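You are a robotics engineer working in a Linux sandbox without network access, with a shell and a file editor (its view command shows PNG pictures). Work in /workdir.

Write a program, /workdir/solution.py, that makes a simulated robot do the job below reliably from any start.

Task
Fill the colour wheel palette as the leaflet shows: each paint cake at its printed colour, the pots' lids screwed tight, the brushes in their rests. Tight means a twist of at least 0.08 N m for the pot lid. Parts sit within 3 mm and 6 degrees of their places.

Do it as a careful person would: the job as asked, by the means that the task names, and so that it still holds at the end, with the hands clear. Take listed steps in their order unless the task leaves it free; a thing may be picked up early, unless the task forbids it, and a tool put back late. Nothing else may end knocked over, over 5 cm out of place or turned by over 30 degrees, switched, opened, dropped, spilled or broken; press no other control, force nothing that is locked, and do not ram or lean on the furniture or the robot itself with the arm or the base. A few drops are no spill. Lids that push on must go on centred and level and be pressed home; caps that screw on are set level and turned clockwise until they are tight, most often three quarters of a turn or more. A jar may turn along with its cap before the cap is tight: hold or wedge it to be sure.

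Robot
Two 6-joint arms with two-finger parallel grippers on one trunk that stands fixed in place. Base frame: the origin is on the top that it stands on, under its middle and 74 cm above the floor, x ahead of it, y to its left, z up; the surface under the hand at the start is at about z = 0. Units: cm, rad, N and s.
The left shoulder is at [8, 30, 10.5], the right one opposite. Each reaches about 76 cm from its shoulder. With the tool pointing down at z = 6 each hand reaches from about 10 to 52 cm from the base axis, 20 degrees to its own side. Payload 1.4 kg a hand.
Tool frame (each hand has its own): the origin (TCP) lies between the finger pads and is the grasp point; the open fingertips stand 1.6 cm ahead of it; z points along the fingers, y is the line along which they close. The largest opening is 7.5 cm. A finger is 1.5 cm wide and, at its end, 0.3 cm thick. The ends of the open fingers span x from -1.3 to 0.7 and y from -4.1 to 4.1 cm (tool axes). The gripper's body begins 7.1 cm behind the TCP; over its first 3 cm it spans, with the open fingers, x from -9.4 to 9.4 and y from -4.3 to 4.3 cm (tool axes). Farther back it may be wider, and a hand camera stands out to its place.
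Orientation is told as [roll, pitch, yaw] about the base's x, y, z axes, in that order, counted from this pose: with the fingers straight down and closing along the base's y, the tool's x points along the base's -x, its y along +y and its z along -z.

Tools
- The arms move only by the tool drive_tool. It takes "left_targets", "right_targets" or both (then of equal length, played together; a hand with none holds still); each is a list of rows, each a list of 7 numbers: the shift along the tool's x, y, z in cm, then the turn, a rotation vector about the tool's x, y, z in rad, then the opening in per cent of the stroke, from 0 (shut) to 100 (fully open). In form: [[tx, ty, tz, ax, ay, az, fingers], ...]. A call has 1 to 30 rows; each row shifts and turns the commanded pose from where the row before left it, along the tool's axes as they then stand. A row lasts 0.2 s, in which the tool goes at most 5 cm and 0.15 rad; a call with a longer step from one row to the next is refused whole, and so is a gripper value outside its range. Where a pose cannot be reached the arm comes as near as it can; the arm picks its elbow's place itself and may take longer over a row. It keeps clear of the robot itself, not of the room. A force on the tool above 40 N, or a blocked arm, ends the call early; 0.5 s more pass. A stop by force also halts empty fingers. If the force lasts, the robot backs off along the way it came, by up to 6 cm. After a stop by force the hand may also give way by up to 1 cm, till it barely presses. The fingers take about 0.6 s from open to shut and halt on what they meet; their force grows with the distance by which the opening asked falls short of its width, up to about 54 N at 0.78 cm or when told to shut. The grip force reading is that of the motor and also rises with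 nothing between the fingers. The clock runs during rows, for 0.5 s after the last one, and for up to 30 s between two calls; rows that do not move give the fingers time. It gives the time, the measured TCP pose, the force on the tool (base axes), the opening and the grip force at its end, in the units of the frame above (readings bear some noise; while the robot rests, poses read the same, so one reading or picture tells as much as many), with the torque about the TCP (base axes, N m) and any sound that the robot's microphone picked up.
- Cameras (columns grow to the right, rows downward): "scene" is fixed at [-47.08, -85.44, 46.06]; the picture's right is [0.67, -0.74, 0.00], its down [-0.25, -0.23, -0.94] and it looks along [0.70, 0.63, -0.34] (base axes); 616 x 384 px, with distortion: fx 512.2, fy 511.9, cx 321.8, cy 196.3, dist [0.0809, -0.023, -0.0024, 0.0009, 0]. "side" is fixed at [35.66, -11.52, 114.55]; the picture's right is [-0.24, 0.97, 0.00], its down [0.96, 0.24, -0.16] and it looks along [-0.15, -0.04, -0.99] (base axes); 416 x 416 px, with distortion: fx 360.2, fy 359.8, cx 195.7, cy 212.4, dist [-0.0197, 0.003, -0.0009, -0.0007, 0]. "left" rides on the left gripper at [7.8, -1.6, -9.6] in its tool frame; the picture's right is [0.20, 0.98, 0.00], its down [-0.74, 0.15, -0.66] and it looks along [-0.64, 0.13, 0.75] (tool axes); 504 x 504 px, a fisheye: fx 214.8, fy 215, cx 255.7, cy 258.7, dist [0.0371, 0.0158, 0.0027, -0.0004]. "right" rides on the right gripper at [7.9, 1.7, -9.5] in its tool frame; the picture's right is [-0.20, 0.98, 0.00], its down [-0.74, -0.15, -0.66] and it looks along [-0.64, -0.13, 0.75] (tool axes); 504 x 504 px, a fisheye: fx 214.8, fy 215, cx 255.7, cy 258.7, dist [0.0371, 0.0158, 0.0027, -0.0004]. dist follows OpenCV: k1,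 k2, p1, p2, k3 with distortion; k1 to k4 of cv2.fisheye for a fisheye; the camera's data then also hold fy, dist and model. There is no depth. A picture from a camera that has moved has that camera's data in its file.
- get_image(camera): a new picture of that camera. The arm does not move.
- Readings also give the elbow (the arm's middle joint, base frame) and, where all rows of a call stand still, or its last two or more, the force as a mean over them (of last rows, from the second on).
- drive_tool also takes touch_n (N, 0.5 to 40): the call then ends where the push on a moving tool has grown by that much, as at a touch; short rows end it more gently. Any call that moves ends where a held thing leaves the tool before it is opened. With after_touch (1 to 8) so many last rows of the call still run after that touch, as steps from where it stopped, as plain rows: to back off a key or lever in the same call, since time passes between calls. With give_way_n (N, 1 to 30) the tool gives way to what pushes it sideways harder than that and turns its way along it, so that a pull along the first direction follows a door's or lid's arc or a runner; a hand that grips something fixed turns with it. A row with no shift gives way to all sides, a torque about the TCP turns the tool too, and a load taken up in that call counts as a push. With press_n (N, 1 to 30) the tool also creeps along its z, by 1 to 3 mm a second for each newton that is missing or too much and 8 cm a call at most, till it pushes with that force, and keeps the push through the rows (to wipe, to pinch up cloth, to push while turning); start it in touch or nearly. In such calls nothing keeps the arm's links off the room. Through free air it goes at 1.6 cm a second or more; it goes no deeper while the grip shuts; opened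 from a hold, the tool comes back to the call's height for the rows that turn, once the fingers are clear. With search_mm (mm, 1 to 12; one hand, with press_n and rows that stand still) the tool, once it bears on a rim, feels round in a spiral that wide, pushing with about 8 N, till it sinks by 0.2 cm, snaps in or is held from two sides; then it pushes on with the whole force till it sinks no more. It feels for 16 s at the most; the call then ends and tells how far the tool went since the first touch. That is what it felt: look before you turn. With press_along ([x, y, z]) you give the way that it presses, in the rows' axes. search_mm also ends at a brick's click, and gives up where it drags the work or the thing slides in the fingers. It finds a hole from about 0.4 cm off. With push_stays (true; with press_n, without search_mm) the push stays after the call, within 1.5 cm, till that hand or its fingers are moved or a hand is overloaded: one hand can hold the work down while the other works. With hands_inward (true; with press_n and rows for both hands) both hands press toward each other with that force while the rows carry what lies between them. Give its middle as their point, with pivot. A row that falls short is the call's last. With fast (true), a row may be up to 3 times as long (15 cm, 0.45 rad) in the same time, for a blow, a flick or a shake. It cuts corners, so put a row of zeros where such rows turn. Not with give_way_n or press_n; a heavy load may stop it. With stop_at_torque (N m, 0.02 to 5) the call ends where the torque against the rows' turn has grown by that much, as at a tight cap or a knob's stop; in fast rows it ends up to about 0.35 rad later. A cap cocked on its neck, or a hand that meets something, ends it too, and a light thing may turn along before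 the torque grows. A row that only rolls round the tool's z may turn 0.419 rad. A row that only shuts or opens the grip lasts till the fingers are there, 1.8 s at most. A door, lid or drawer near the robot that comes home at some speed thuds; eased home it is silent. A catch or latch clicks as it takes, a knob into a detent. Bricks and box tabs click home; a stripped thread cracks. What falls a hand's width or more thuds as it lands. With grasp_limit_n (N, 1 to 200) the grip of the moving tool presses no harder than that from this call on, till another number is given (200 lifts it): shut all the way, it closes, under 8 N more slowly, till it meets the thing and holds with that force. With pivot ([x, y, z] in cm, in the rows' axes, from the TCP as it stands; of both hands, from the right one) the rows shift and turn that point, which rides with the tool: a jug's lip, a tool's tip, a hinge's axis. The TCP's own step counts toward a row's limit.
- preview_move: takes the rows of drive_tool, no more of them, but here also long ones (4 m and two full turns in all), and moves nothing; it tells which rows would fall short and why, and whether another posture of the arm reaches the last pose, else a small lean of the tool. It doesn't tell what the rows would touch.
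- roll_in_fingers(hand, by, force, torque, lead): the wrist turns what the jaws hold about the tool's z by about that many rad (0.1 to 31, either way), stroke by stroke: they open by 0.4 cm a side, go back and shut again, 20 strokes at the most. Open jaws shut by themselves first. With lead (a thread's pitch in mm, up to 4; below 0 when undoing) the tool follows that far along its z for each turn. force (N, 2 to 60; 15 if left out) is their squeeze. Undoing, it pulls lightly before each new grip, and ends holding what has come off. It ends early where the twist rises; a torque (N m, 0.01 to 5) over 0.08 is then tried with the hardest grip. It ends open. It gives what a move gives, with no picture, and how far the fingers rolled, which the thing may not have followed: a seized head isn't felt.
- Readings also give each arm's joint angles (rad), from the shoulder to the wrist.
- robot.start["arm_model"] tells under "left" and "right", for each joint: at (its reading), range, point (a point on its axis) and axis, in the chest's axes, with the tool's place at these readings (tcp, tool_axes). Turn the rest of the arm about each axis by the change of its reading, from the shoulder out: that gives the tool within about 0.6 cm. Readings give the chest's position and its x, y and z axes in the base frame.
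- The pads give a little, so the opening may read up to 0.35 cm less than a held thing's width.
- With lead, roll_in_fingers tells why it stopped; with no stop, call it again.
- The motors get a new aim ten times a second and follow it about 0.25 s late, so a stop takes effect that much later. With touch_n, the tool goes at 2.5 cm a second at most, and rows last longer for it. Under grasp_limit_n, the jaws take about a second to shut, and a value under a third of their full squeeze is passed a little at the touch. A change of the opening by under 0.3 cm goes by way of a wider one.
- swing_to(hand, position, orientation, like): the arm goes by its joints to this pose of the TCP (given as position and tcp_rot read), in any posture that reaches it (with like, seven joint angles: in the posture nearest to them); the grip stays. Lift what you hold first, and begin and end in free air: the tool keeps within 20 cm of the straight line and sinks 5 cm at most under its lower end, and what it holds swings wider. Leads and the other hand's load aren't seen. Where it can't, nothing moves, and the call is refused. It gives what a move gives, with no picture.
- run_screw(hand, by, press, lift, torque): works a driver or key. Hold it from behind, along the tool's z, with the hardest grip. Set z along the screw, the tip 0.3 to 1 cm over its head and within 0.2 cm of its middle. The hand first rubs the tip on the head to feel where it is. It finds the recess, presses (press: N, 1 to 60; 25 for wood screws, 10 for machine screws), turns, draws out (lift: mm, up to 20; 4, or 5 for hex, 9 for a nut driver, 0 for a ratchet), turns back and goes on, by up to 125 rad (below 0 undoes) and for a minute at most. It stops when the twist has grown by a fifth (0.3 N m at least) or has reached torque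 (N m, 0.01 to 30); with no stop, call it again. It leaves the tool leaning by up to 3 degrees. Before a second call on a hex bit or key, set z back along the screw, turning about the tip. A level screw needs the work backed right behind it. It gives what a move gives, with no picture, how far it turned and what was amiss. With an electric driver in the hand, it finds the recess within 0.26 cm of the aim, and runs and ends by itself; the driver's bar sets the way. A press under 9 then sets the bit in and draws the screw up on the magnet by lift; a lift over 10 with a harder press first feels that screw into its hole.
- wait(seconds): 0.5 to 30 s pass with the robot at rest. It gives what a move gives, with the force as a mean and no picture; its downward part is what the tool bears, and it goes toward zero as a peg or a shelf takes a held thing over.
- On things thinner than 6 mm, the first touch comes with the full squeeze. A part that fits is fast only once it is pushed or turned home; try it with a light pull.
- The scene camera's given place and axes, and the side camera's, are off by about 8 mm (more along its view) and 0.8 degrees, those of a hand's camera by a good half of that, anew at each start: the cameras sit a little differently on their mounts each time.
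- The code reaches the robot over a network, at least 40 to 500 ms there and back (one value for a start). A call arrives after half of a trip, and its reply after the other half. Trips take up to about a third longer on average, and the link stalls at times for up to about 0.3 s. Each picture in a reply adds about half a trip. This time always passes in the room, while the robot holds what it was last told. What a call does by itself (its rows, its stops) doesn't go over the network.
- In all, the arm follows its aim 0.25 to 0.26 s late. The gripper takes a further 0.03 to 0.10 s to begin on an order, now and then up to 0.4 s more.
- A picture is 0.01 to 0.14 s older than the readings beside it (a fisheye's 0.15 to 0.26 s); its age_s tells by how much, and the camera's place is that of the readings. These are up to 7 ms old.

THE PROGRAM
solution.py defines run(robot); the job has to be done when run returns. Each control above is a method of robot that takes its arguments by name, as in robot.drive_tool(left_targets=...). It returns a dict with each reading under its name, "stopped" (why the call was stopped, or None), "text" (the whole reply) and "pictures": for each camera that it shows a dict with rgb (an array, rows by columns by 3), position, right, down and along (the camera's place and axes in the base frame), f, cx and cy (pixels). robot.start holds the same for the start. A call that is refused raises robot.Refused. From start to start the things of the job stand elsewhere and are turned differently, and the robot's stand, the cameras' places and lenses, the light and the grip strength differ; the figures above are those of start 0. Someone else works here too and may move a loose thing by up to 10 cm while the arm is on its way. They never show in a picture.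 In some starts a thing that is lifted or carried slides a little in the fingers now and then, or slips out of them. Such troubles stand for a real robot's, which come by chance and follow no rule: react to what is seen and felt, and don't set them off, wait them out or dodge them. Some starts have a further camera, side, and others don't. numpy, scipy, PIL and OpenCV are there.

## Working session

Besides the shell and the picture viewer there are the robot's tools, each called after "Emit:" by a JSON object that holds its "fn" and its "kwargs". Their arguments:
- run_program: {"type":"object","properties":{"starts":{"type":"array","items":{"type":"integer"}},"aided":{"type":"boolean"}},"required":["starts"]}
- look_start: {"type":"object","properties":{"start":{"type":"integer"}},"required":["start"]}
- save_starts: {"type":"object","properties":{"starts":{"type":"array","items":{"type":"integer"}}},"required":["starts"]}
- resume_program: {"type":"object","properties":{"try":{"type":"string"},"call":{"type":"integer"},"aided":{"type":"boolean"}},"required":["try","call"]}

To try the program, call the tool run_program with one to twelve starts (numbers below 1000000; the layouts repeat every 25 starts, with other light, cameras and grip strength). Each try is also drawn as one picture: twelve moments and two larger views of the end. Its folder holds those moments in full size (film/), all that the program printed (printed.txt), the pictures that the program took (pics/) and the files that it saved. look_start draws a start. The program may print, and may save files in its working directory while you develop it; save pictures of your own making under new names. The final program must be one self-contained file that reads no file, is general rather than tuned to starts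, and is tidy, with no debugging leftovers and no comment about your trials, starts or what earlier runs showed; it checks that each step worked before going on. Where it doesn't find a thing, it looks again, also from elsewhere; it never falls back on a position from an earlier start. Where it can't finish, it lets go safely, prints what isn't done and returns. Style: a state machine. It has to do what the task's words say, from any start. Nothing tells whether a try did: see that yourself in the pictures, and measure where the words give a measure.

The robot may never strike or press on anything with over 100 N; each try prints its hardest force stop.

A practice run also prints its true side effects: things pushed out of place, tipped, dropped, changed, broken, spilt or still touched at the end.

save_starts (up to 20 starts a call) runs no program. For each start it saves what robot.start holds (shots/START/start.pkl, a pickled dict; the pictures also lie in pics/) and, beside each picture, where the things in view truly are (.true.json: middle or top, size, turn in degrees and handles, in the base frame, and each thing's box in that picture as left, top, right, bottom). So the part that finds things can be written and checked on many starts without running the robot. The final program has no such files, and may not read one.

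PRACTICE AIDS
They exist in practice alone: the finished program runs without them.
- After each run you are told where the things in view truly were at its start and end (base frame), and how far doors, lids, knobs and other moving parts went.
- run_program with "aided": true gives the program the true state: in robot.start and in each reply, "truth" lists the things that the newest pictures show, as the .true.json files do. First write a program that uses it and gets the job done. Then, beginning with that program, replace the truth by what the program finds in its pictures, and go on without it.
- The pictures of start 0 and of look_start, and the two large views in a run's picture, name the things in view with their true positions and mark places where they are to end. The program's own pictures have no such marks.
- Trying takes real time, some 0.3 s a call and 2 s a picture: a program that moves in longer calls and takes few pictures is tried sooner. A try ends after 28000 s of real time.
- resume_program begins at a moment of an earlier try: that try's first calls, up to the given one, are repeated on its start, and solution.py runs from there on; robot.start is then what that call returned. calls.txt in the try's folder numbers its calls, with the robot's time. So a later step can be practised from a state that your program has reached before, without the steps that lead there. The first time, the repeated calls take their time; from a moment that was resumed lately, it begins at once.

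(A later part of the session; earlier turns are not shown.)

```bash
cd /workdir; cat src/f_paths.py src/g_arm.py
```

```text
# ------------------------------------------------------------------ keeping clear

class Setback(Exception):
    """A step did not go as it should."""


FIXTURES = [(np.eye(4), 6.1, 6.1, 6.1, 0.0, 4.5), (np.eye(4), 5.0, 5.0, 5.0, 0.0, 9.5),
            (pose(8.0 * UP, about(1, -0.3)), 3.0, 3.0, 3.0, 0.0, 70.0)]
FIXTURES += [item for y in (-30.0, 30.0) for item in ((flat(6.0, y), 3.7, 10.0, 0.0, 0.0, 0.3),
                                                      (flat(6.0, y), 4.6, 4.6, 4.6, 0.0, 13.0))]
KEEP_OUTS = [(flat(6.0, y), 4.4, 11.0, 0.5, 0.0, 6.7) for y in (-30.0, 30.0)]
LOW_THINGS = (np.eye(4), 200.0, 200.0, 0.0, 0.0, 4.0)


def finger_balls(opening):
    balls = []
    for z in (1.47, 1.1, 0.6, 0.0, -0.8, -1.7, -2.8, -4.0, -5.4):
        radius, back = np.interp(z, *FINGER_THICK) / 2, np.interp(z, *FINGER_BACK)
        count = math.ceil((FINGER_FRONT - back) / max(0.55, 3.2 * radius)) + 1
        balls += [(x, side * (opening / 2 + radius), z, radius) for side in (1, -1)
                  for x in np.linspace(back + radius, FINGER_FRONT - radius, count)]
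    return np.array(balls)


class Body:
    """An arm as balls (x, y, z, radius) that ride on its links, with what it holds."""

    UPPER = np.array([(0, 0, z, radius) for z, radius in ((13, 4.3), (17.5, 4.5), (22, 5.2), (26.4, 5.8))])
    FORE = np.array([(0.245 * z - 6.2, 0, z, 5.0) for z in (1.5, 6, 11, 16, 21, 25.2)])
    WRIST = np.array([(-5.0, 0, 7.3, 4.0), (-7.5, 0, 7.3, 4.0), (0, 0, 4.0, 4.0)])
    RAIL = [(x, y, -7.4, 2.3) for x in (-7.6, -4.4, -1.0) for y in (-2.6, 0.0, 2.6)]
    BARREL = [(-4.4, 0, z, 3.7) for z in (-10.5, -13.5, -16.7)]

    def __init__(self, linkage, opening, load=None):
        self.linkage = linkage
        aside = linkage.lens[1, 3]
        camera = [(8.4, aside * 1.05, -10.3, 1.9), (5.0, aside * 0.8, -11.0, 1.3), (1.8, aside * 0.5, -11.4, 1.5)]
        held = np.zeros((0, 4)) if load is None else np.c_[load, np.zeros(len(load))]
        self.groups = (self.UPPER, self.FORE, self.WRIST,
                       np.concatenate([self.RAIL, self.BARREL, camera, finger_balls(opening), held]))
        self.radii = np.concatenate([group[:, 3] for group in self.groups])

    def centres(self, joints):
        frames = self.linkage.frames(joints)
        return np.concatenate([carry(f, group[:, :3]) for f, group in zip(frames, self.groups)], -2)

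    def solids(self, joints):
        """The arm as a few upright cans, for the other arm to keep clear of."""
        big = self.radii > 1.0
        return [(pose(centre), radius, radius, radius, -radius, radius)
                for centre, radius in zip(self.centres(joints)[big], self.radii[big])]

    def gaps(self, joints, solids):
        """Each ball's gap to the solids, the table and the arm's own upper link."""
        centres = self.centres(joints)
        gaps = np.minimum(solids.gap(centres, 10.0), centres[..., 2])
        hand = len(self.UPPER) + len(self.FORE) + len(self.WRIST)
        local = carry(inv(self.linkage.frames(joints)[0]), centres[..., hand:, :])
        from_shoulder = norm(local) - 5.8
        local[..., 2] -= np.clip(local[..., 2], 0.0, UPPER_ARM)
        gaps[..., hand:] = np.minimum(gaps[..., hand:], np.minimum(norm(local) - 4.4, from_shoulder))
        return gaps - self.radii

    def clearance(self, joints, solids):
        return self.gaps(joints, solids).min(-1)


JOINT_MARGIN = 0.05


def moved_joints(linkage, joints, shift):
    """Joints for a shift of the tool; where the wrist is at its stop, the tool leans instead."""
    found = linkage.joints(shifted(linkage.tool(joints), shift))
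    return np.clip(found, linkage.low + JOINT_MARGIN, linkage.high - JOINT_MARGIN)


def waypoints(linkage, joints, other):
    """Postures above a posture and drawn in from it, also swung round to another one's side."""
    outward = (linkage.tool(joints)[:3, 3] - linkage.base[:3, 3]) * (1, 1, 0)
    radius, found = norm(outward), []
    for rise, limits in ((2, (0, 99)), (4, (0, 99)), (7, (0, 99)), (3, (0, radius - 4)), (6, (0, radius - 9)),
                         (5, (24, 32)), (9, (24, 32)), (8, (18, 21)), (12, (18, 21)), (8, (12, 14))):
        change = np.clip(radius, *limits) - radius
        via = moved_joints(linkage, joints, unit(outward) * change + rise * UP)
        found += [via, np.r_[other[0], via[1:]]]
    return [via for via in found if linkage.room(via) > 0]


def steps_between(a, b):
    return np.linspace(a, b, int(norm((b - a) * JOINT_WEIGHTS) / 1.2) + 4)


def shortest_way(nodes, clear):
    """The shortest clear way from the first posture to the second, by way of any others."""
    costs = norm((nodes[:, None] - nodes) * JOINT_WEIGHTS) + 8.0
    checked = set()
    while True:
        lengths, before = dijkstra(costs, indices=0, return_predecessors=True)
        if not np.isfinite(lengths[1]):
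            return None
        order = [1]
        while order[0]:
            order.insert(0, before[order[0]])
        for a, b in zip(order, order[1:]):
            if (a, b) not in checked and not clear(steps_between(nodes[a], nodes[b])).all():
                costs[a, b] = costs[b, a] = np.inf
                break
            checked.add((a, b))
        else:
            return list(nodes[order[1:]])


def groped_way(start, goal, clear):
    """Postures on a way out of a tight spot, found by growing a tree of random steps from each end."""
    random = np.random.default_rng(0)
    trees = [[start]], [[goal]]

    def reach(tree, target):
        branch = tree[norm((np.array([way[-1] for way in tree]) - target) * JOINT_WEIGHTS).argmin()]
        steps = steps_between(branch[-1], target)
        free = np.r_[clear(steps), False].argmin()
        if free == len(steps):
            tree.append(branch + [target])
        elif free > 2 and clear(steps_between(branch[-1], steps[free - 2])).all():
            tree.append(branch + [steps[free - 2]])
        return free == len(steps)

    for count in range(1500):
        tree, other = trees[count % 2], trees[1 - count % 2]
        target = tree[random.integers(len(tree))][-1] + random.normal(size=6) * random.uniform(1, 9) / JOINT_WEIGHTS
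        if reach(tree, target) and reach(other, target):
            return tree[-1][1:] + other[-1][1:-1]
    return []


def find_route(body, start, goal, solids, lower_solids):
    """A clear way for the arm as a list of joint angles; if need be, a tighter one past fewer solids."""
    linkage = body.linkage
    ends = linkage.tool(np.array([start, goal]))[:, :3, 3]
    least_room = min(JOINT_MARGIN, linkage.room(start), linkage.room(goal)) - 1e-6

    def test(obstacles, margin, slope):
        end_gaps = body.gaps(np.array([start, goal]), obstacles)

        def clear(joints):
            away = norm(linkage.tool(joints)[:, None, :3, 3] - ends)
            needed = np.minimum((end_gaps - 0.25 + slope * away[..., None]).min(1), margin)
            return (body.gaps(joints, obstacles) > needed).all(1) & (linkage.room(joints) > least_room)
        return clear

    vias = np.array(waypoints(linkage, start, goal) + waypoints(linkage, goal, start)).reshape(-1, 6)
    for clear in (test(solids, 1.8, 0.2), test(lower_solids, 1.4, 0.12)):
        route = shortest_way(np.r_[[start, goal], vias[clear(vias)]], clear)
        if route is not None:
            return route
    route = shortest_way(np.array([start, goal] + groped_way(start, goal, clear)), clear)
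    if route is None:
        raise Setback("no clear way for the arm")
    return route


# ------------------------------------------------------------------ moving an arm

class Arm:
    """Drives one arm by its joints, leading each by as much as its friction holds it back."""

    FRICTION = np.array([0.005, 0.0144, 0.014, 0.011, 0.012, 0.010])
    LEANING_FRICTION = np.array([0.0, 0.014, 0.0, 0.0, 0.0, 0.0])
    PLAY = np.array([0.0022, 0.0003, 0.0003, 0.0012, 0.0014, 0.0012])
    SCATTER = np.array([0.0016, 0.004, 0.003, 0.0024, 0.0026, 0.0022])
    ZERO = np.array([0, 0, 0, 0, math.pi / 2, 0])
    TIPS = flat(0, 0, FINGER_END)

    def __init__(self, robot, side):
        self.robot, self.side = robot, side
        self.nominal, self.linkage = Linkage(side), Linkage(side)
        self.signs = np.where([1, 0, 0, 0, 1, 1], SIDES[side], 1)
        self.fingers = 100.0
        self.kind = self.hold = self.width = None
        self.sense, self.lessons = np.zeros(6), np.zeros((2, 6))
        self.leads = np.array([-self.FRICTION, self.FRICTION])
        self.read(robot.start)
        self.aim, self.adrift, self.calibrated = self.joints, True, False

    def read(self, reply):
        """Take the readings; each link stays behind its motor by the play in its gears."""
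        motors = (np.delete(reply[self.side + "_joint angles"], 2) - self.ZERO) * self.signs
        self.joints = motors - self.PLAY * self.sense
        self.opening = reply[self.side + "_opening"]
        self.twist = reply[self.side + "_ft_torque"][2]

    @property
    def tool(self):
        return self.linkage.tool(self.joints)

    def body(self):
        load = None if self.kind is None else carry(self.hold, self.kind.hull)
        return Body(self.linkage, max(self.opening, self.fingers * FULL_OPENING / 100), load)

    def look(self):
        picture = self.robot.get_image(camera=self.side)["pictures"][self.side]
        return View(picture, self.side, self.linkage, self.joints, self.opening)

    def rows_to(self, aim, pace, ramp=1):
        """Rows that take the command along the joints' straight way to a new aim, easing in and out."""
        poses = self.nominal.tool(np.linspace(self.aim, aim, 9))
        steps = np.array([between(a, b) for a, b in zip(poses, poses[1:])])
        length = 8 * max(norm(steps[:, :3]).max() / pace, norm(steps[:, 3:]).max() / 0.14)
        speeds = np.ones(1) / ramp
        while speeds.sum() < length:
            count = np.arange(1, len(speeds) + 2)
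            speeds = np.minimum(np.minimum(count, count[::-1]) / ramp, 1)
        shares = np.r_[0, speeds.cumsum() / speeds.sum()]
        poses = self.nominal.tool(self.aim + np.outer(shares, aim - self.aim))
        self.aim = aim
        return [[*map(float, between(a, b)), self.fingers] for a, b in zip(poses, poses[1:])]

    def still(self, count=1):
        return [[0.0] * 6 + [self.fingers]] * count

    def drive(self, rows, **options):
        for first in range(0, len(rows), 30):
            reply = self.robot.drive_tool(**{self.side + "_targets": rows[first:first + 30]}, **options)
            self.read(reply)
            if reply["stopped"] or "out of reach" in reply["text"]:
                self.aim, self.adrift = self.joints, True
                raise Setback("the %s arm fell short: %s" % (self.side, reply["stopped"] or "out of reach"))

    def anchor(self):
        """Rows are steps from the last command; after a stop, set that command anew where the arm stands."""
        tool = self.nominal.tool(self.joints)
        try:
            reply = self.robot.swing_to(
                hand=self.side, position=tool[:3, 3].tolist(),
                orientation=Rotation.from_matrix(tool[:3, :3] @ TOOL_DOWN).as_euler("xyz").tolist(),
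                like=np.insert(self.joints * self.signs + self.ZERO, 2, 0.0).tolist())
        except self.robot.Refused:
            return
        self.aim, self.adrift = self.joints, bool(reply["stopped"])
        self.read(reply)

    def can_follow(self, route):
        """Ask whether the robot would let the arm go a way; a posture that it would not is barred."""
        path = np.concatenate([steps_between(a, b) for a, b in zip([self.aim] + route, route)])
        path = path[np.linspace(0, len(path) - 1, min(len(path), 31)).round().astype(int)]
        poses = self.nominal.tool(path)
        rows = [[*map(float, between(a, b)), self.fingers] for a, b in zip(poses, poses[1:])]
        short = re.search(r"fall short: rows? (\d+)", self.robot.preview_move(**{self.side + "_targets": rows})["text"])
        if short:
            self.linkage.barred.append(path[min(int(short[1]), len(rows))])
        return not short

    def rows_through(self, path, pace, ramp=1):
        """Rows through a list of joint angles. A joint that is not to move rests on half its lead."""
        here, rows = self.joints, []
        for there in path:
            moving = abs(there - here) > 0.0007
            self.sense = np.where(moving, np.sign(there - here), self.sense)
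            friction = (self.leads[1] - self.leads[0]) / 2 + self.LEANING_FRICTION * np.sin(there)
            lead = self.leads.mean(0) + self.sense * np.where(moving, 1.0, 0.5) * friction
            if ramp == 1 and abs(here + lead - self.aim).max() > 0.012 and abs(there - here).max() > 0.015:
                rows += self.rows_to(here + lead, 4.5)
            rows += self.rows_to(np.clip(there + lead, self.nominal.low, self.nominal.high), pace, ramp)
            here = there
        return rows

    def creep(self, path, pace=1.2, learn=True):
        """Follow a short path slowly, and learn from where it ends how much lead the joints need."""
        last = ([self.joints] + path)[-2]
        self.drive(self.rows_through(path, pace) + self.still())
        taught = np.array([self.sense < 0, self.sense > 0]) & (abs(path[-1] - last) > 0.0007) & learn
        self.lessons += taught
        self.leads += taught * np.clip(path[-1] - self.joints, -0.012, 0.012) / np.minimum(self.lessons + 1, 4)
        ways = np.array([[-1], [1]])
        self.leads = ways * (self.FRICTION + np.clip(ways * self.leads - self.FRICTION, -0.009, 0.016))

    def trim(self, goal, point, twist):
        """Correct a point's pose with those few joints that promise the smallest miss."""
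        def miss(joints):
            now = self.linkage.tool(joints) @ point
            return np.r_[goal[:3, 3] - now[:3, 3], turn_of(goal[:3, :3] @ now[:3, :3].T)] * (1, 1, 0.4, 0.8, 0.8, twist)

        error = miss(self.joints)
        slopes = np.array([error - miss(self.joints + 0.001 * axis) for axis in np.eye(6)]) / 0.001
        least, best = error @ error, None
        for chosen in map(list, itertools.chain(*[itertools.combinations(range(6), n) for n in (1, 2, 3, 4)])):
            steps = np.zeros(6)
            steps[chosen] = np.linalg.lstsq(slopes[chosen].T, error, rcond=0.01)[0]
            jump = np.maximum(2 * self.PLAY - abs(steps), 0) * (steps * self.sense < 0)
            scatter = np.hypot(self.SCATTER * np.minimum(0.6 + abs(steps) / 0.015, 1), jump) * norm(slopes)
            expected = np.square(error - steps @ slopes).sum() + 0.7 * np.square(scatter[chosen]).sum()
            if expected < least and self.linkage.room(self.joints + steps) > 0.025:
                least, best = expected, steps
        return norm(error), best

    def settle(self, goal, point, within, twist=0.3, tries=3):
        """Bring a point that rides on the tool to a pose."""
        for _ in range(tries):
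            error, steps = self.trim(goal, point, twist)
            if error < within or steps is None:
                break
            self.creep([self.joints + steps])

    def line(self, start, shift):
        """Joint angles along a straight shift of the tool."""
        count = math.ceil(norm(shift) / 1.5)
        path = [moved_joints(self.linkage, start, shift * k / count) for k in range(1, count + 1)]
        return [joints for joints in path if np.isfinite(joints).all()] or [start]

    def rise(self, height):
        """Lift the hand straight up; it goes on after a stop, as this is the way out of trouble."""
        top = self.tool[2, 3] + height
        for _ in range(3):
            try:
                return self.creep(self.line(self.joints, (top - self.tool[2, 3]) * UP), 1.6, False)
            except Setback:
                continue

    def travel(self, goal, solids):
        """Go to a posture; an empty hand also stays above whatever may lie about unseen."""
        if self.adrift:
            self.anchor()
        wider = Solids(solids.items + [LOW_THINGS] * (self.kind is None))
        for _ in range(8):
            if self.linkage.room(goal) < 0:
                break
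            route = find_route(self.body(), self.joints, goal, wider, solids)
            if self.can_follow(route):
                self.lessons = np.minimum(self.lessons, 2)
                return self.drive(self.rows_through(route, 4.6 if self.kind is None else 1.8, 3) + self.still(3))
        raise Setback("the place is out of reach")

    def open_to(self, opening):
        self.fingers = float(np.clip(100 * opening / FULL_OPENING, 0, 100))

    def work_fingers(self, **options):
        """Move the fingers where the hand stands; a stop on the way does not end that."""
        for _ in range(3):
            try:
                return self.drive(self.still(2), **options)
            except Setback:
                continue

    def spread(self, opening):
        self.open_to(opening)
        self.work_fingers()

    def shut(self, force):
        self.fingers = 0.0
        self.work_fingers(grasp_limit_n=force)

    def holds(self):
        return self.kind is not None and abs(self.opening - self.width + 0.15) < 0.5


def outlooks(side, count=7000):
    """A wide choice of tool poses from which a hand's camera looks down on the table."""
    draw = np.random.default_rng(SIDES[side] + 1).uniform
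    swing, radius = draw(-2.4, 2.4, count), draw(12, 56, count)
    rotation = (about(2, swing) @ about(1, math.pi - draw(-0.4, 0.8, count))
                @ about(0, draw(-0.35, 0.35, count)) @ about(2, draw(-1.8, 1.8, count)))
    position = np.c_[radius * np.cos(swing), radius * np.sin(swing), draw(8.5, 20, count)]
    linkage = Linkage(side)
    joints = solve_joints(pose(position, rotation))
    downward = (rotation @ linkage.lens[:3, 2])[:, 2] < -0.3
    return joints[downward & (linkage.room(joints) > 0.08)]


def sharpness(linkage, joints, points):
    """For each posture and point: the cm of table per pixel with which the camera would see it."""
    tools = linkage.tool(joints)
    local = carry(inv(tools), points)
    shown = in_frame(linkage.mount, local) & past_hand(linkage.mount[:3, 3], local, FULL_OPENING, 0.8)
    return np.where(shown, grain((tools @ linkage.mount)[:, None, :3, 3], points), np.inf)
```

```bash
cd /workdir; cat src/a_head.py src/b_shapes.py src/c_models.py
```

```text
"""Fill the colour wheel palette as its leaflet shows."""
import copy
import itertools
import math
import re

import cv2
import numpy as np
from scipy.optimize import least_squares, linear_sum_assignment
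from scipy.sparse.csgraph import dijkstra
from scipy.spatial.transform import Rotation

# ------------------------------------------------------------------ geometry (cm, rad)

UP = np.array([0.0, 0.0, 1.0])
TOOL_DOWN = np.diag([-1.0, 1.0, -1.0])


def turn(vector):
    return Rotation.from_rotvec(vector).as_matrix()


def turn_of(matrix):
    return Rotation.from_matrix(matrix).as_rotvec()


def about(axis, angle):
    """Rotation matrices about a coordinate axis, for any array of angles."""
    angle = np.asarray(angle, float)
    i, j = (axis + 1) % 3, (axis + 2) % 3
    m = np.zeros(angle.shape + (3, 3))
    m[..., axis, axis] = 1.0
    m[..., i, i] = m[..., j, j] = np.cos(angle)
    m[..., j, i] = np.sin(angle)
    m[..., i, j] = -m[..., j, i]
    return m


def pose(position=(0.0, 0.0, 0.0), rotation=None):
    position = np.asarray(position, float)
    rotation = np.eye(3) if rotation is None else rotation
    m = np.zeros(np.broadcast_shapes(position.shape[:-1], rotation.shape[:-2]) + (4, 4))
    m[..., :3, :3], m[..., :3, 3], m[..., 3, 3] = rotation, position, 1.0
    return m


def flat(x, y, z=0.0, yaw=0.0):
    return pose((x, y, z), about(2, yaw))


def inv(m):
    return np.linalg.inv(m)


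def carry(m, points):
    """Points of a pose's frame, in the frame that the pose is given in."""
    moved = np.asarray(points, float) @ np.swapaxes(m[..., :3, :3], -1, -2)
    return moved + (m[:3, 3] if m.ndim == 2 else m[..., None, :3, 3])


def shifted(m, shift):
    m = m.copy()
    m[..., :3, 3] += shift
    return m


def nudged(m, step):
    """A pose moved by a shift and a turn along its own axes."""
    return m @ pose(step[:3], turn(step[3:]))


def between(a, b):
    """The step that takes pose a to pose b."""
    m = inv(a) @ b
    return np.r_[m[:3, 3], turn_of(m[:3, :3])]


def yaw_of(m):
    return math.atan2(m[1, 0] - m[0, 1], m[0, 0] + m[1, 1])


def level(m, height):
    """A pose set upright at a height, with its x pointing the same way as seen from above."""
    return flat(*m[:2, 3], height, math.atan2(m[1, 0], m[0, 0]))


def tilt_of(m):
    return math.acos(np.clip(m[2, 2], -1.0, 1.0))


def wrapped(angle, period=2 * math.pi):
    return (angle + period / 2) % period - period / 2


def norm(v):
    return np.linalg.norm(v, axis=-1)


def unit(v):
    return v / (norm(v)[..., None] + 1e-12)


class Solids:
    """Prisms on rounded rectangles: (pose, half length, half width, corner radius, low, high)."""

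    def __init__(self, items=()):
        self.items = list(items)
        sizes = np.array([item[1:] for item in self.items], float).reshape(-1, 5)
        frames = np.array([item[0] @ flat(0, 0, (item[4] + item[5]) / 2) for item in self.items])
        self.frames = frames.reshape(-1, 4, 4)
        self.half = np.c_[sizes[:, :2], (sizes[:, 4] - sizes[:, 3]) / 2]
        self.corner = sizes[:, 2]

    def gap_to(self, k, points):
        """Signed distance of points from the k-th solid."""
        local = np.abs((points - self.frames[k, :3, 3]) @ self.frames[k, :3, :3]) - self.half[k]
        x, y, z = local[..., 0] + self.corner[k], local[..., 1] + self.corner[k], local[..., 2]
        side = (np.hypot(np.maximum(x, 0), np.maximum(y, 0))
                + np.minimum(np.maximum(x, y), 0) - self.corner[k])
        return np.hypot(np.maximum(side, 0), np.maximum(z, 0)) + np.minimum(np.maximum(side, z), 0)

    def gap(self, points, limit=8.0):
        """Distance of points from the nearest solid, told up to the limit."""
        listed = points.reshape(-1, 3)
        x, y, z = listed.T.copy()
        gaps = np.full(len(listed), limit)
        for k, frame in enumerate(self.frames):
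            middle, reach = frame[:3, 3], np.abs(frame[:3, :3]) @ self.half[k] + limit
            near = np.flatnonzero((abs(x - middle[0]) < reach[0]) & (abs(y - middle[1]) < reach[1])
                                  & (abs(z - middle[2]) < reach[2]))
            if len(near):
                gaps[near] = np.minimum(gaps[near], self.gap_to(k, listed[near]))
        return gaps.reshape(points.shape[:-1])

    def hide(self, eye, points, margin=0.12):
        """Which points lie behind a solid, seen from the eye."""
        hidden = np.zeros(len(points), bool)
        far = norm(points - eye)
        rays = unit(points - eye)
        for k, frame in enumerate(self.frames):
            reach = norm(self.half[k]) + margin
            nearest = rays @ (frame[:3, 3] - eye)
            miss = norm(eye + rays * nearest[:, None] - frame[:3, 3])
            first, last = np.maximum(nearest - reach, 0), np.minimum(nearest + reach, far - 0.25)
            some = np.flatnonzero((miss < reach) & (first < last) & ~hidden)
            if len(some):
                steps = np.linspace(first[some], last[some], min(int(reach * 5) + 3, 60)).T
                hidden[some] = self.gap_to(k, eye + rays[some, None] * steps[..., None]).min(1) < margin
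        return hidden


def outline(a, b, corner, spacing=0.35):
    """Points round a rounded rectangle, with their outward normals."""
    points, normals = [], []
    arc = max(1, round(corner * math.pi / 2 / spacing))
    for quarter in range(4):
        ahead, aside = (a, b) if quarter % 2 == 0 else (b, a)
        spin = about(2, quarter * math.pi / 2)
        count = round(2 * (aside - corner) / spacing)
        for t in (np.arange(count) + 0.5) / max(count, 1):
            points.append(spin @ (ahead, (2 * t - 1) * (aside - corner), 0))
            normals.append(spin[:, 0])
        for angle in (np.arange(arc) + 0.5) / arc * math.pi / 2:
            normal = np.array([math.cos(angle), math.sin(angle), 0])
            points.append(spin @ ((ahead - corner, aside - corner, 0) + corner * normal))
            normals.append(spin @ normal)
    return np.array(points), np.array(normals)


# How an edge looks: 1 or -1 if it is lighter or darker inside, and whether the thing's colour is inside and outside.
CONTOUR, CREASE, PALE, PAINT = (0, 1, 0), (0, 1, 1), (1, 0, 0), (-1, 1, 0)


class Shape:
    """The edges that a thing shows, and the room that it takes.

    An edge is a row of five vectors: a point; the direction; the side on which the thing lies, as long
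    as the thing is wide there; its look; and the normal of a face that has to be turned to the eye, if any.
    """

    def __init__(self, look=CONTOUR):
        self.look = look
        self.lines = np.zeros((0, 5, 3))
        self.walls, self.solids = [], []

    def add(self, points, along, inward, facing=(0, 0, 0), look=None):
        rows = np.broadcast_arrays(points, along, inward, self.look if look is None else look, facing)
        self.lines = np.concatenate([self.lines, np.stack(rows, -2).reshape(-1, 5, 3)])
        return self

    def top(self, a, b, corner, z, at=(0, 0), inward=1.0, spacing=0.25):
        points, normals = outline(a, b, corner, spacing)
        return self.add(points + (*at, z), np.cross(UP, normals), -inward * normals)

    def foot(self, a, b, corner, z, look=CONTOUR):
        points, normals = outline(a, b, corner, 0.25)
        return self.add(points + (0, 0, z), np.cross(UP, normals), UP / 3 if look is PALE else UP, normals, look)

    def underside(self, a, b, corner):
        points, normals = outline(a, b, corner, 0.25)
        return self.add(points, np.cross(UP, normals), -normals, -UP)

    def rim(self, a, b, corner, wall, z, at=(0, 0)):
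        self.top(a, b, corner, z, at, -wall, 0.5)
        return self.top(a + wall, b + wall, corner + wall, z, at, wall, 0.5)

    def wall(self, a, b, corner, low, high):
        self.walls.append((*outline(a, b, corner, 0.05), np.arange(low + 0.2, high - 0.1, 0.25)))
        return self

    def solid(self, a, b, corner, low, high, frame=None):
        self.solids.append((np.eye(4) if frame is None else frame, a, b, corner, low, high))
        return self

    def solids_at(self, place):
        return [(place @ item[0],) + item[1:] for item in self.solids]

    def edges(self, eye):
        """The edges that show from the eye, which is given in the thing's frame."""
        facing = self.lines[:, 4]
        rows = self.lines[((unit(eye - self.lines[:, 0]) * facing).sum(1) > 0.1) | ~facing.any(1), :4]
        if self.look is PALE:
            return rows
        near_side = (rows[:, 2, 2] == 0) & ((unit(eye - rows[:, 0]) * rows[:, 2]).sum(1) < -0.15)
        rows[near_side, 3] = CREASE
        rows = [rows]
        for points, normals, heights in self.walls:
            seen = ((eye - points) * normals).sum(1) > 0
            for k in np.flatnonzero(seen != np.roll(seen, 1)):
                inward = unit(np.cross(UP, eye - points[k]))
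                inward *= -np.sign(inward @ points[k])
                rows.append([(points[k] + z * UP, UP, inward, CONTOUR) for z in heights])
        rows = np.concatenate(rows)
        if len(self.solids) > 1 or eye[2] < self.solids[0][5]:
            rows = rows[~Solids(self.solids).hide(eye, rows[:, 0], -0.1)]
        return rows


class Spindle(Shape):
    """A thin round thing along x, given by (x, radius) pairs, with marks across it."""

    def __init__(self, profile, marks):
        super().__init__()
        self.profile, self.marks = np.array(profile), marks

    def radius(self, x):
        return np.interp(x, *self.profile.T)

    def edges(self, eye):
        axis, rows = np.array([1.0, 0, 0]), []
        toward = unit(eye * (0, 1, 1))
        across = np.cross(axis, toward)
        for x in np.arange(self.profile[0, 0] + 0.3, self.profile[-1, 0] - 0.3, 0.35):
            slope = (self.radius(x + 0.1) - self.radius(x - 0.1)) / 0.2
            rows += [(x * axis + s * self.radius(x) * across, axis + s * slope * across, -s * across, CONTOUR)
                     for s in (1, -1)]
        for x, side in self.marks:
            for angle in np.linspace(-0.7, 0.7, 7):
                c, s = math.cos(angle), math.sin(angle)
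                rows.append((x * axis + self.radius(x) * (c * toward + s * across),
                             c * across - s * toward, side * axis, CONTOUR))
        return np.array(rows)


# ------------------------------------------------------------------ the hand and the kit

FINGER_FRONT, FINGER_END = 0.65, 1.6
FINGER_THICK = ((-5.5, -3.6, -2.4, -1.4, 1.3, 1.6), (2.5, 1.68, 1.16, 0.72, 0.26, 0.22))
FINGER_BACK = ((-5.0, -2.4, -0.8, 0.6, 1.3, 1.6), (-9.0, -4.15, -2.5, -1.44, -0.7, -0.55))
FULL_OPENING = 7.5


def finger_shape(opening):
    """The outline of the open fingers; they are darker than what lies behind them."""
    shape = Shape(PALE)
    for side in (1, -1):
        outer = [(FINGER_FRONT, opening / 2 + np.interp(z, *FINGER_THICK), z) for z in (1.3, -1.4, -2.4, -3.6)]
        inner = [(x, opening / 2 + y, z) for x, y, z in
                 ((-0.62, 0.0, 1.3), (-1.44, 0.02, 0.6), (-2.5, 0.04, -0.8), (-4.15, 0.19, -2.4))]
        for line, outward in ((outer, side), (inner, -side)):
            line = np.array(line) * (1, side, 1)
            for a, b in zip(line, line[1:]):
                count = round(norm(b - a) / 0.25)
                shape.add(a + np.outer((np.arange(count) + 0.5) / count, b - a), unit(b - a), (0, outward, 0))
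        shape.add([(0.5, side * (opening / 2 + 0.15), FINGER_END)] * 2, (0, 1, 0), (0.5, 0, 0.7))
    return shape


BOARD_HALF, BOARD_TOP = (16.5, 14.2), 1.2
WHEEL = np.array([-5.0, 2.2])
WHEEL_COLOURS = ("red", "orange", "yellow", "green", "teal", "blue", "purple", "pink")
WELLS = {name: WHEEL + 7.2 * np.array([math.cos(k * math.pi / 4), math.sin(k * math.pi / 4)])
         for k, name in enumerate(WHEEL_COLOURS)}
WELLS.update(black=WHEEL + (8.8, 8.8), white=WHEEL + (-8.8, 8.8),
             grey=WHEEL + (-8.8, -8.8), brown=WHEEL + (8.8, -8.8))
POT_SOCKETS = ((11.8, 10.0), (11.8, 2.2))
SPONGE_SOCKET = (11.8, -5.2)
BRUSH_RESTS = ((-3.5, -10.05), (-3.5, -12.55))


def palette_shape():
    shape = Shape(PALE)
    points, normals = outline(BOARD_HALF[0] - 0.08, BOARD_HALF[1] - 0.08, 0.3, 0.8)
    shape.add(points + (0, 0, BOARD_TOP - 0.08), np.cross(UP, normals), -3 * normals, -normals)
    shape.add(points + (0, 0, 0.08), np.cross(UP, normals), UP, normals)
    shape.top(4.68, 4.68, 4.68, BOARD_TOP, WHEEL, -0.5, 0.6)
    for name, well in WELLS.items():
        shape.rim(1.94, 1.94, 1.94, 0.23, BOARD_TOP + 0.7, well)
        if name in ("black", "brown"):
            shape.top(0.8, 0.8, 0.8, BOARD_TOP, well, -0.5, 0.35)
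    shape.rim(2.82, 2.82, 2.82, 0.27, BOARD_TOP + 0.7, WHEEL)
    for socket in POT_SOCKETS:
        shape.rim(2.34, 2.34, 0.05, 0.23, BOARD_TOP + 1.4, socket)
    shape.rim(2.74, 1.85, 0.05, 0.23, BOARD_TOP + 0.8, SPONGE_SOCKET)
    shape.solid(*BOARD_HALF, 0.0, 0.0, BOARD_TOP)
    for well in WELLS.values():
        shape.solid(2.17, 2.17, 2.17, BOARD_TOP, BOARD_TOP + 0.7, flat(*well))
    shape.solid(3.1, 3.1, 3.1, BOARD_TOP, BOARD_TOP + 0.7, flat(*WHEEL))
    for socket in POT_SOCKETS:
        shape.solid(2.6, 2.6, 0.0, BOARD_TOP, BOARD_TOP + 1.4, flat(*socket))
    shape.solid(3.0, 2.1, 0.0, BOARD_TOP, BOARD_TOP + 0.8, flat(*SPONGE_SOCKET))
    for (x, y), end in itertools.product(BRUSH_RESTS, (-4.0, 4.0)):
        shape.solid(0.3, 0.95, 0.0, BOARD_TOP, BOARD_TOP + 1.2, flat(x + end, y))
    return shape


def leaflet_shape():
    """The leaning sheet: its foot runs along x, and it leans back toward y."""
    shape = Shape(PALE)
    sheet = pose((0, 0, 0.35), about(0, math.radians(60))) @ flat(0, 14.9)
    points, normals = outline(21.15, 14.9, 0.05, 0.6)
    normals = normals @ sheet[:3, :3].T
    shape.add(carry(sheet, points), np.cross(sheet[:3, 2], normals), -normals)
    return shape.solid(21.3, 15.2, 0.0, -1.0, 0.3, sheet).solid(21.3, 9.0, 0.0, 0.0, 0.5, flat(0, 9.0))


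def block(a, b, corner, height):
    eased = a - 0.03, b - 0.03, corner - 0.03
    shape = Shape().top(*eased, height - 0.03).foot(*eased, 0.03).underside(*eased)
    return shape.wall(a, b, corner, 0.0, height).solid(a, b, corner, 0.0, height)


def cake_shape():
    """A round cake of paint in a low pale pan."""
    shape = Shape().top(1.66, 1.66, 1.66, 1.78).foot(1.72, 1.72, 1.72, 0.52, PAINT).foot(1.78, 1.78, 1.78, 0.03, PALE)
    return shape.underside(1.78, 1.78, 1.78).wall(1.72, 1.72, 1.72, 0.55, 1.8).solid(1.75, 1.75, 1.75, 0.0, 1.8)


def dish_shape():
    shape = Shape().top(2.63, 2.63, 2.63, 1.98).top(2.42, 2.42, 2.42, 1.98, inward=-0.35).foot(2.66, 2.66, 2.66, 0.03)
    return shape.underside(2.66, 2.66, 2.66).wall(2.69, 2.69, 2.69, 0.0, 2.0).solid(2.7, 2.7, 2.7, 0.0, 2.0)


def pot_shape():
    shape = block(2.2, 2.2, 0.5, 3.6).top(1.73, 1.73, 1.73, 4.97)
    shape.top(1.38, 1.38, 1.38, 4.97, inward=-0.35)
    return shape.wall(1.75, 1.75, 1.75, 3.6, 5.0).solid(1.75, 1.75, 1.75, 3.6, 5.0)


def brush_shape():
    """A brush about its middle, with the bristles toward x."""
    profile = ((-9.0, 0.2), (-7.0, 0.42), (-5.0, 0.5), (5.2, 0.5), (7.4, 0.36), (8.0, 0.4), (9.0, 0.02))
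    shape = Spindle(profile, ((5.2, -1), (7.4, 1), (-9.0, 1)))
    return shape.solid(0.5, 0.5, 0.5, -9.0, 9.0, pose(rotation=about(1, math.pi / 2)))


PALETTE, LEAFLET = palette_shape(), leaflet_shape()
BRUSH_STAND = Shape().solid(5.0, 3.2, 0.0, 0.0, 0.4)
BRUSH_STAND.solid(0.3, 2.6, 0.0, 0.0, 1.7, flat(4.0, 0)).solid(0.3, 2.6, 0.0, 0.0, 1.7, flat(-4.0, 0))
STAND_HEIGHT, STAND_SPACING = 1.5, 3.15


class Kind:
    """A kind of part: its shape and colours, the turns that leave it as it is, and how it is held.

    tips is the height of the fingertips on it; rim is how deep it sinks into its place.
    """

    def __init__(self, shape, colours, turns, width, tips, rim, ways=(0.0,), axis=2):
        self.shape, self.colours, self.width, self.tips, self.rim, self.ways = shape, colours, width, tips, rim, ways
        self.turns = pose(rotation=about(axis, turns))
        self.round = axis == 2 and len(turns) > 4
        self.twist = 0.2 if self.round else 2.5
        frame, a, b, corner, low, high = shape.solids[0]
        ring = outline(a, b, corner, 0.9)[0]
        levels = np.linspace(low, high, max(2, round((high - low) / 1.5)))
        self.hull = carry(frame, np.concatenate([ring + z * UP for z in levels]))
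        self.middle = self.hull.mean(0)
        self.height = max([0.0] + list(shape.lines[:, 0, 2]))
        self.floor, self.usual = (0.0, 0.0) if axis == 2 else (width / 2, STAND_HEIGHT)

    def grip(self, pitch, way):
        """The tool's pose in the part's frame, with the fingers' lowest corner at its set height."""
        corner = FINGER_FRONT * abs(math.sin(pitch))
        fingers = pose((min(0.45 * math.tan(pitch), 0.6), 0, self.tips + corner), about(1, -pitch) @ TOOL_DOWN)
        return flat(0, 0, 0, way) @ fingers @ flat(0, 0, -FINGER_END)


# Colours are told against the table's, as logs: brightness, red over green, blue over green.
PAINTS = dict(pink=(0.02, 0.73, 0.72), red=(-0.45, 1.0, 0.22), orange=(-0.21, 0.51, -0.52), yellow=(0.0, 0.01, -1.08),
              green=(-0.47, -0.89, -0.44), teal=(-0.27, -1.1, 0.29), blue=(-0.35, -0.48, 0.95),
              purple=(-0.29, 0.26, 0.99), grey=(-0.04, -0.15, 0.27), brown=(-0.57, 0.21, 0.01),
              black=(-0.83, -0.14, 0.28), white=(0.56, -0.16, 0.26))
ALL_ROUND = np.radians(np.arange(0, 360, 10))
CAKE = Kind(cake_shape(), PAINTS, ALL_ROUND, 3.4, 0.85, 0.7)
DISH = Kind(dish_shape(), dict(dish=(0.25, -0.13, 0.2)), ALL_ROUND, 5.4, 0.9, 0.7)
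SPONGE = Kind(block(2.55, 1.7, 0.2, 2.15), dict(sponge=(0.06, 0.01, -0.42)), (0.0, math.pi), 3.4, 1.0, 0.8,
              (0.0, math.pi / 2))
BRUSH = Kind(brush_shape(), dict(brush=(-0.4, -0.52, 0.1)), np.radians(np.arange(-45, 46, 5)), 1.0, -0.5, 0.7,
             (0.0, math.pi), axis=0)
POT = Kind(pot_shape(), dict(pot=(0.13, -0.31, 0.34)), np.radians((0, 90, 180, 270)), 4.4, 1.9, 1.4)
LID = Kind(block(2.07, 2.07, 2.07, 1.5), dict(lid=(-0.42, -0.39, 0.59)), ALL_ROUND, 4.15, 0.35, 1.0)


class Part:
    """A part of the kit, with its place in the palette's frame."""

    def __init__(self, name, kind, at, height=BOARD_TOP, under=None):
        self.name, self.kind, self.seat, self.under = name, kind, flat(*at, height), under
        self.seated, self.setbacks = False, 0


def kit():
    """The parts, in the order of the leaflet's steps."""
    pots = [Part("pot", POT, at) for at in POT_SOCKETS]
    return ([Part(name, CAKE, WELLS[name]) for name in PAINTS]
            + [Part("dish", DISH, WHEEL), Part("sponge", SPONGE, SPONGE_SOCKET)]
            + [Part("brush", BRUSH, at, 2.27) for at in BRUSH_RESTS] + pots
            + [Part("lid", LID, at, BOARD_TOP + POT.height - LID.rim, pot) for at, pot in zip(POT_SOCKETS, pots)])
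```

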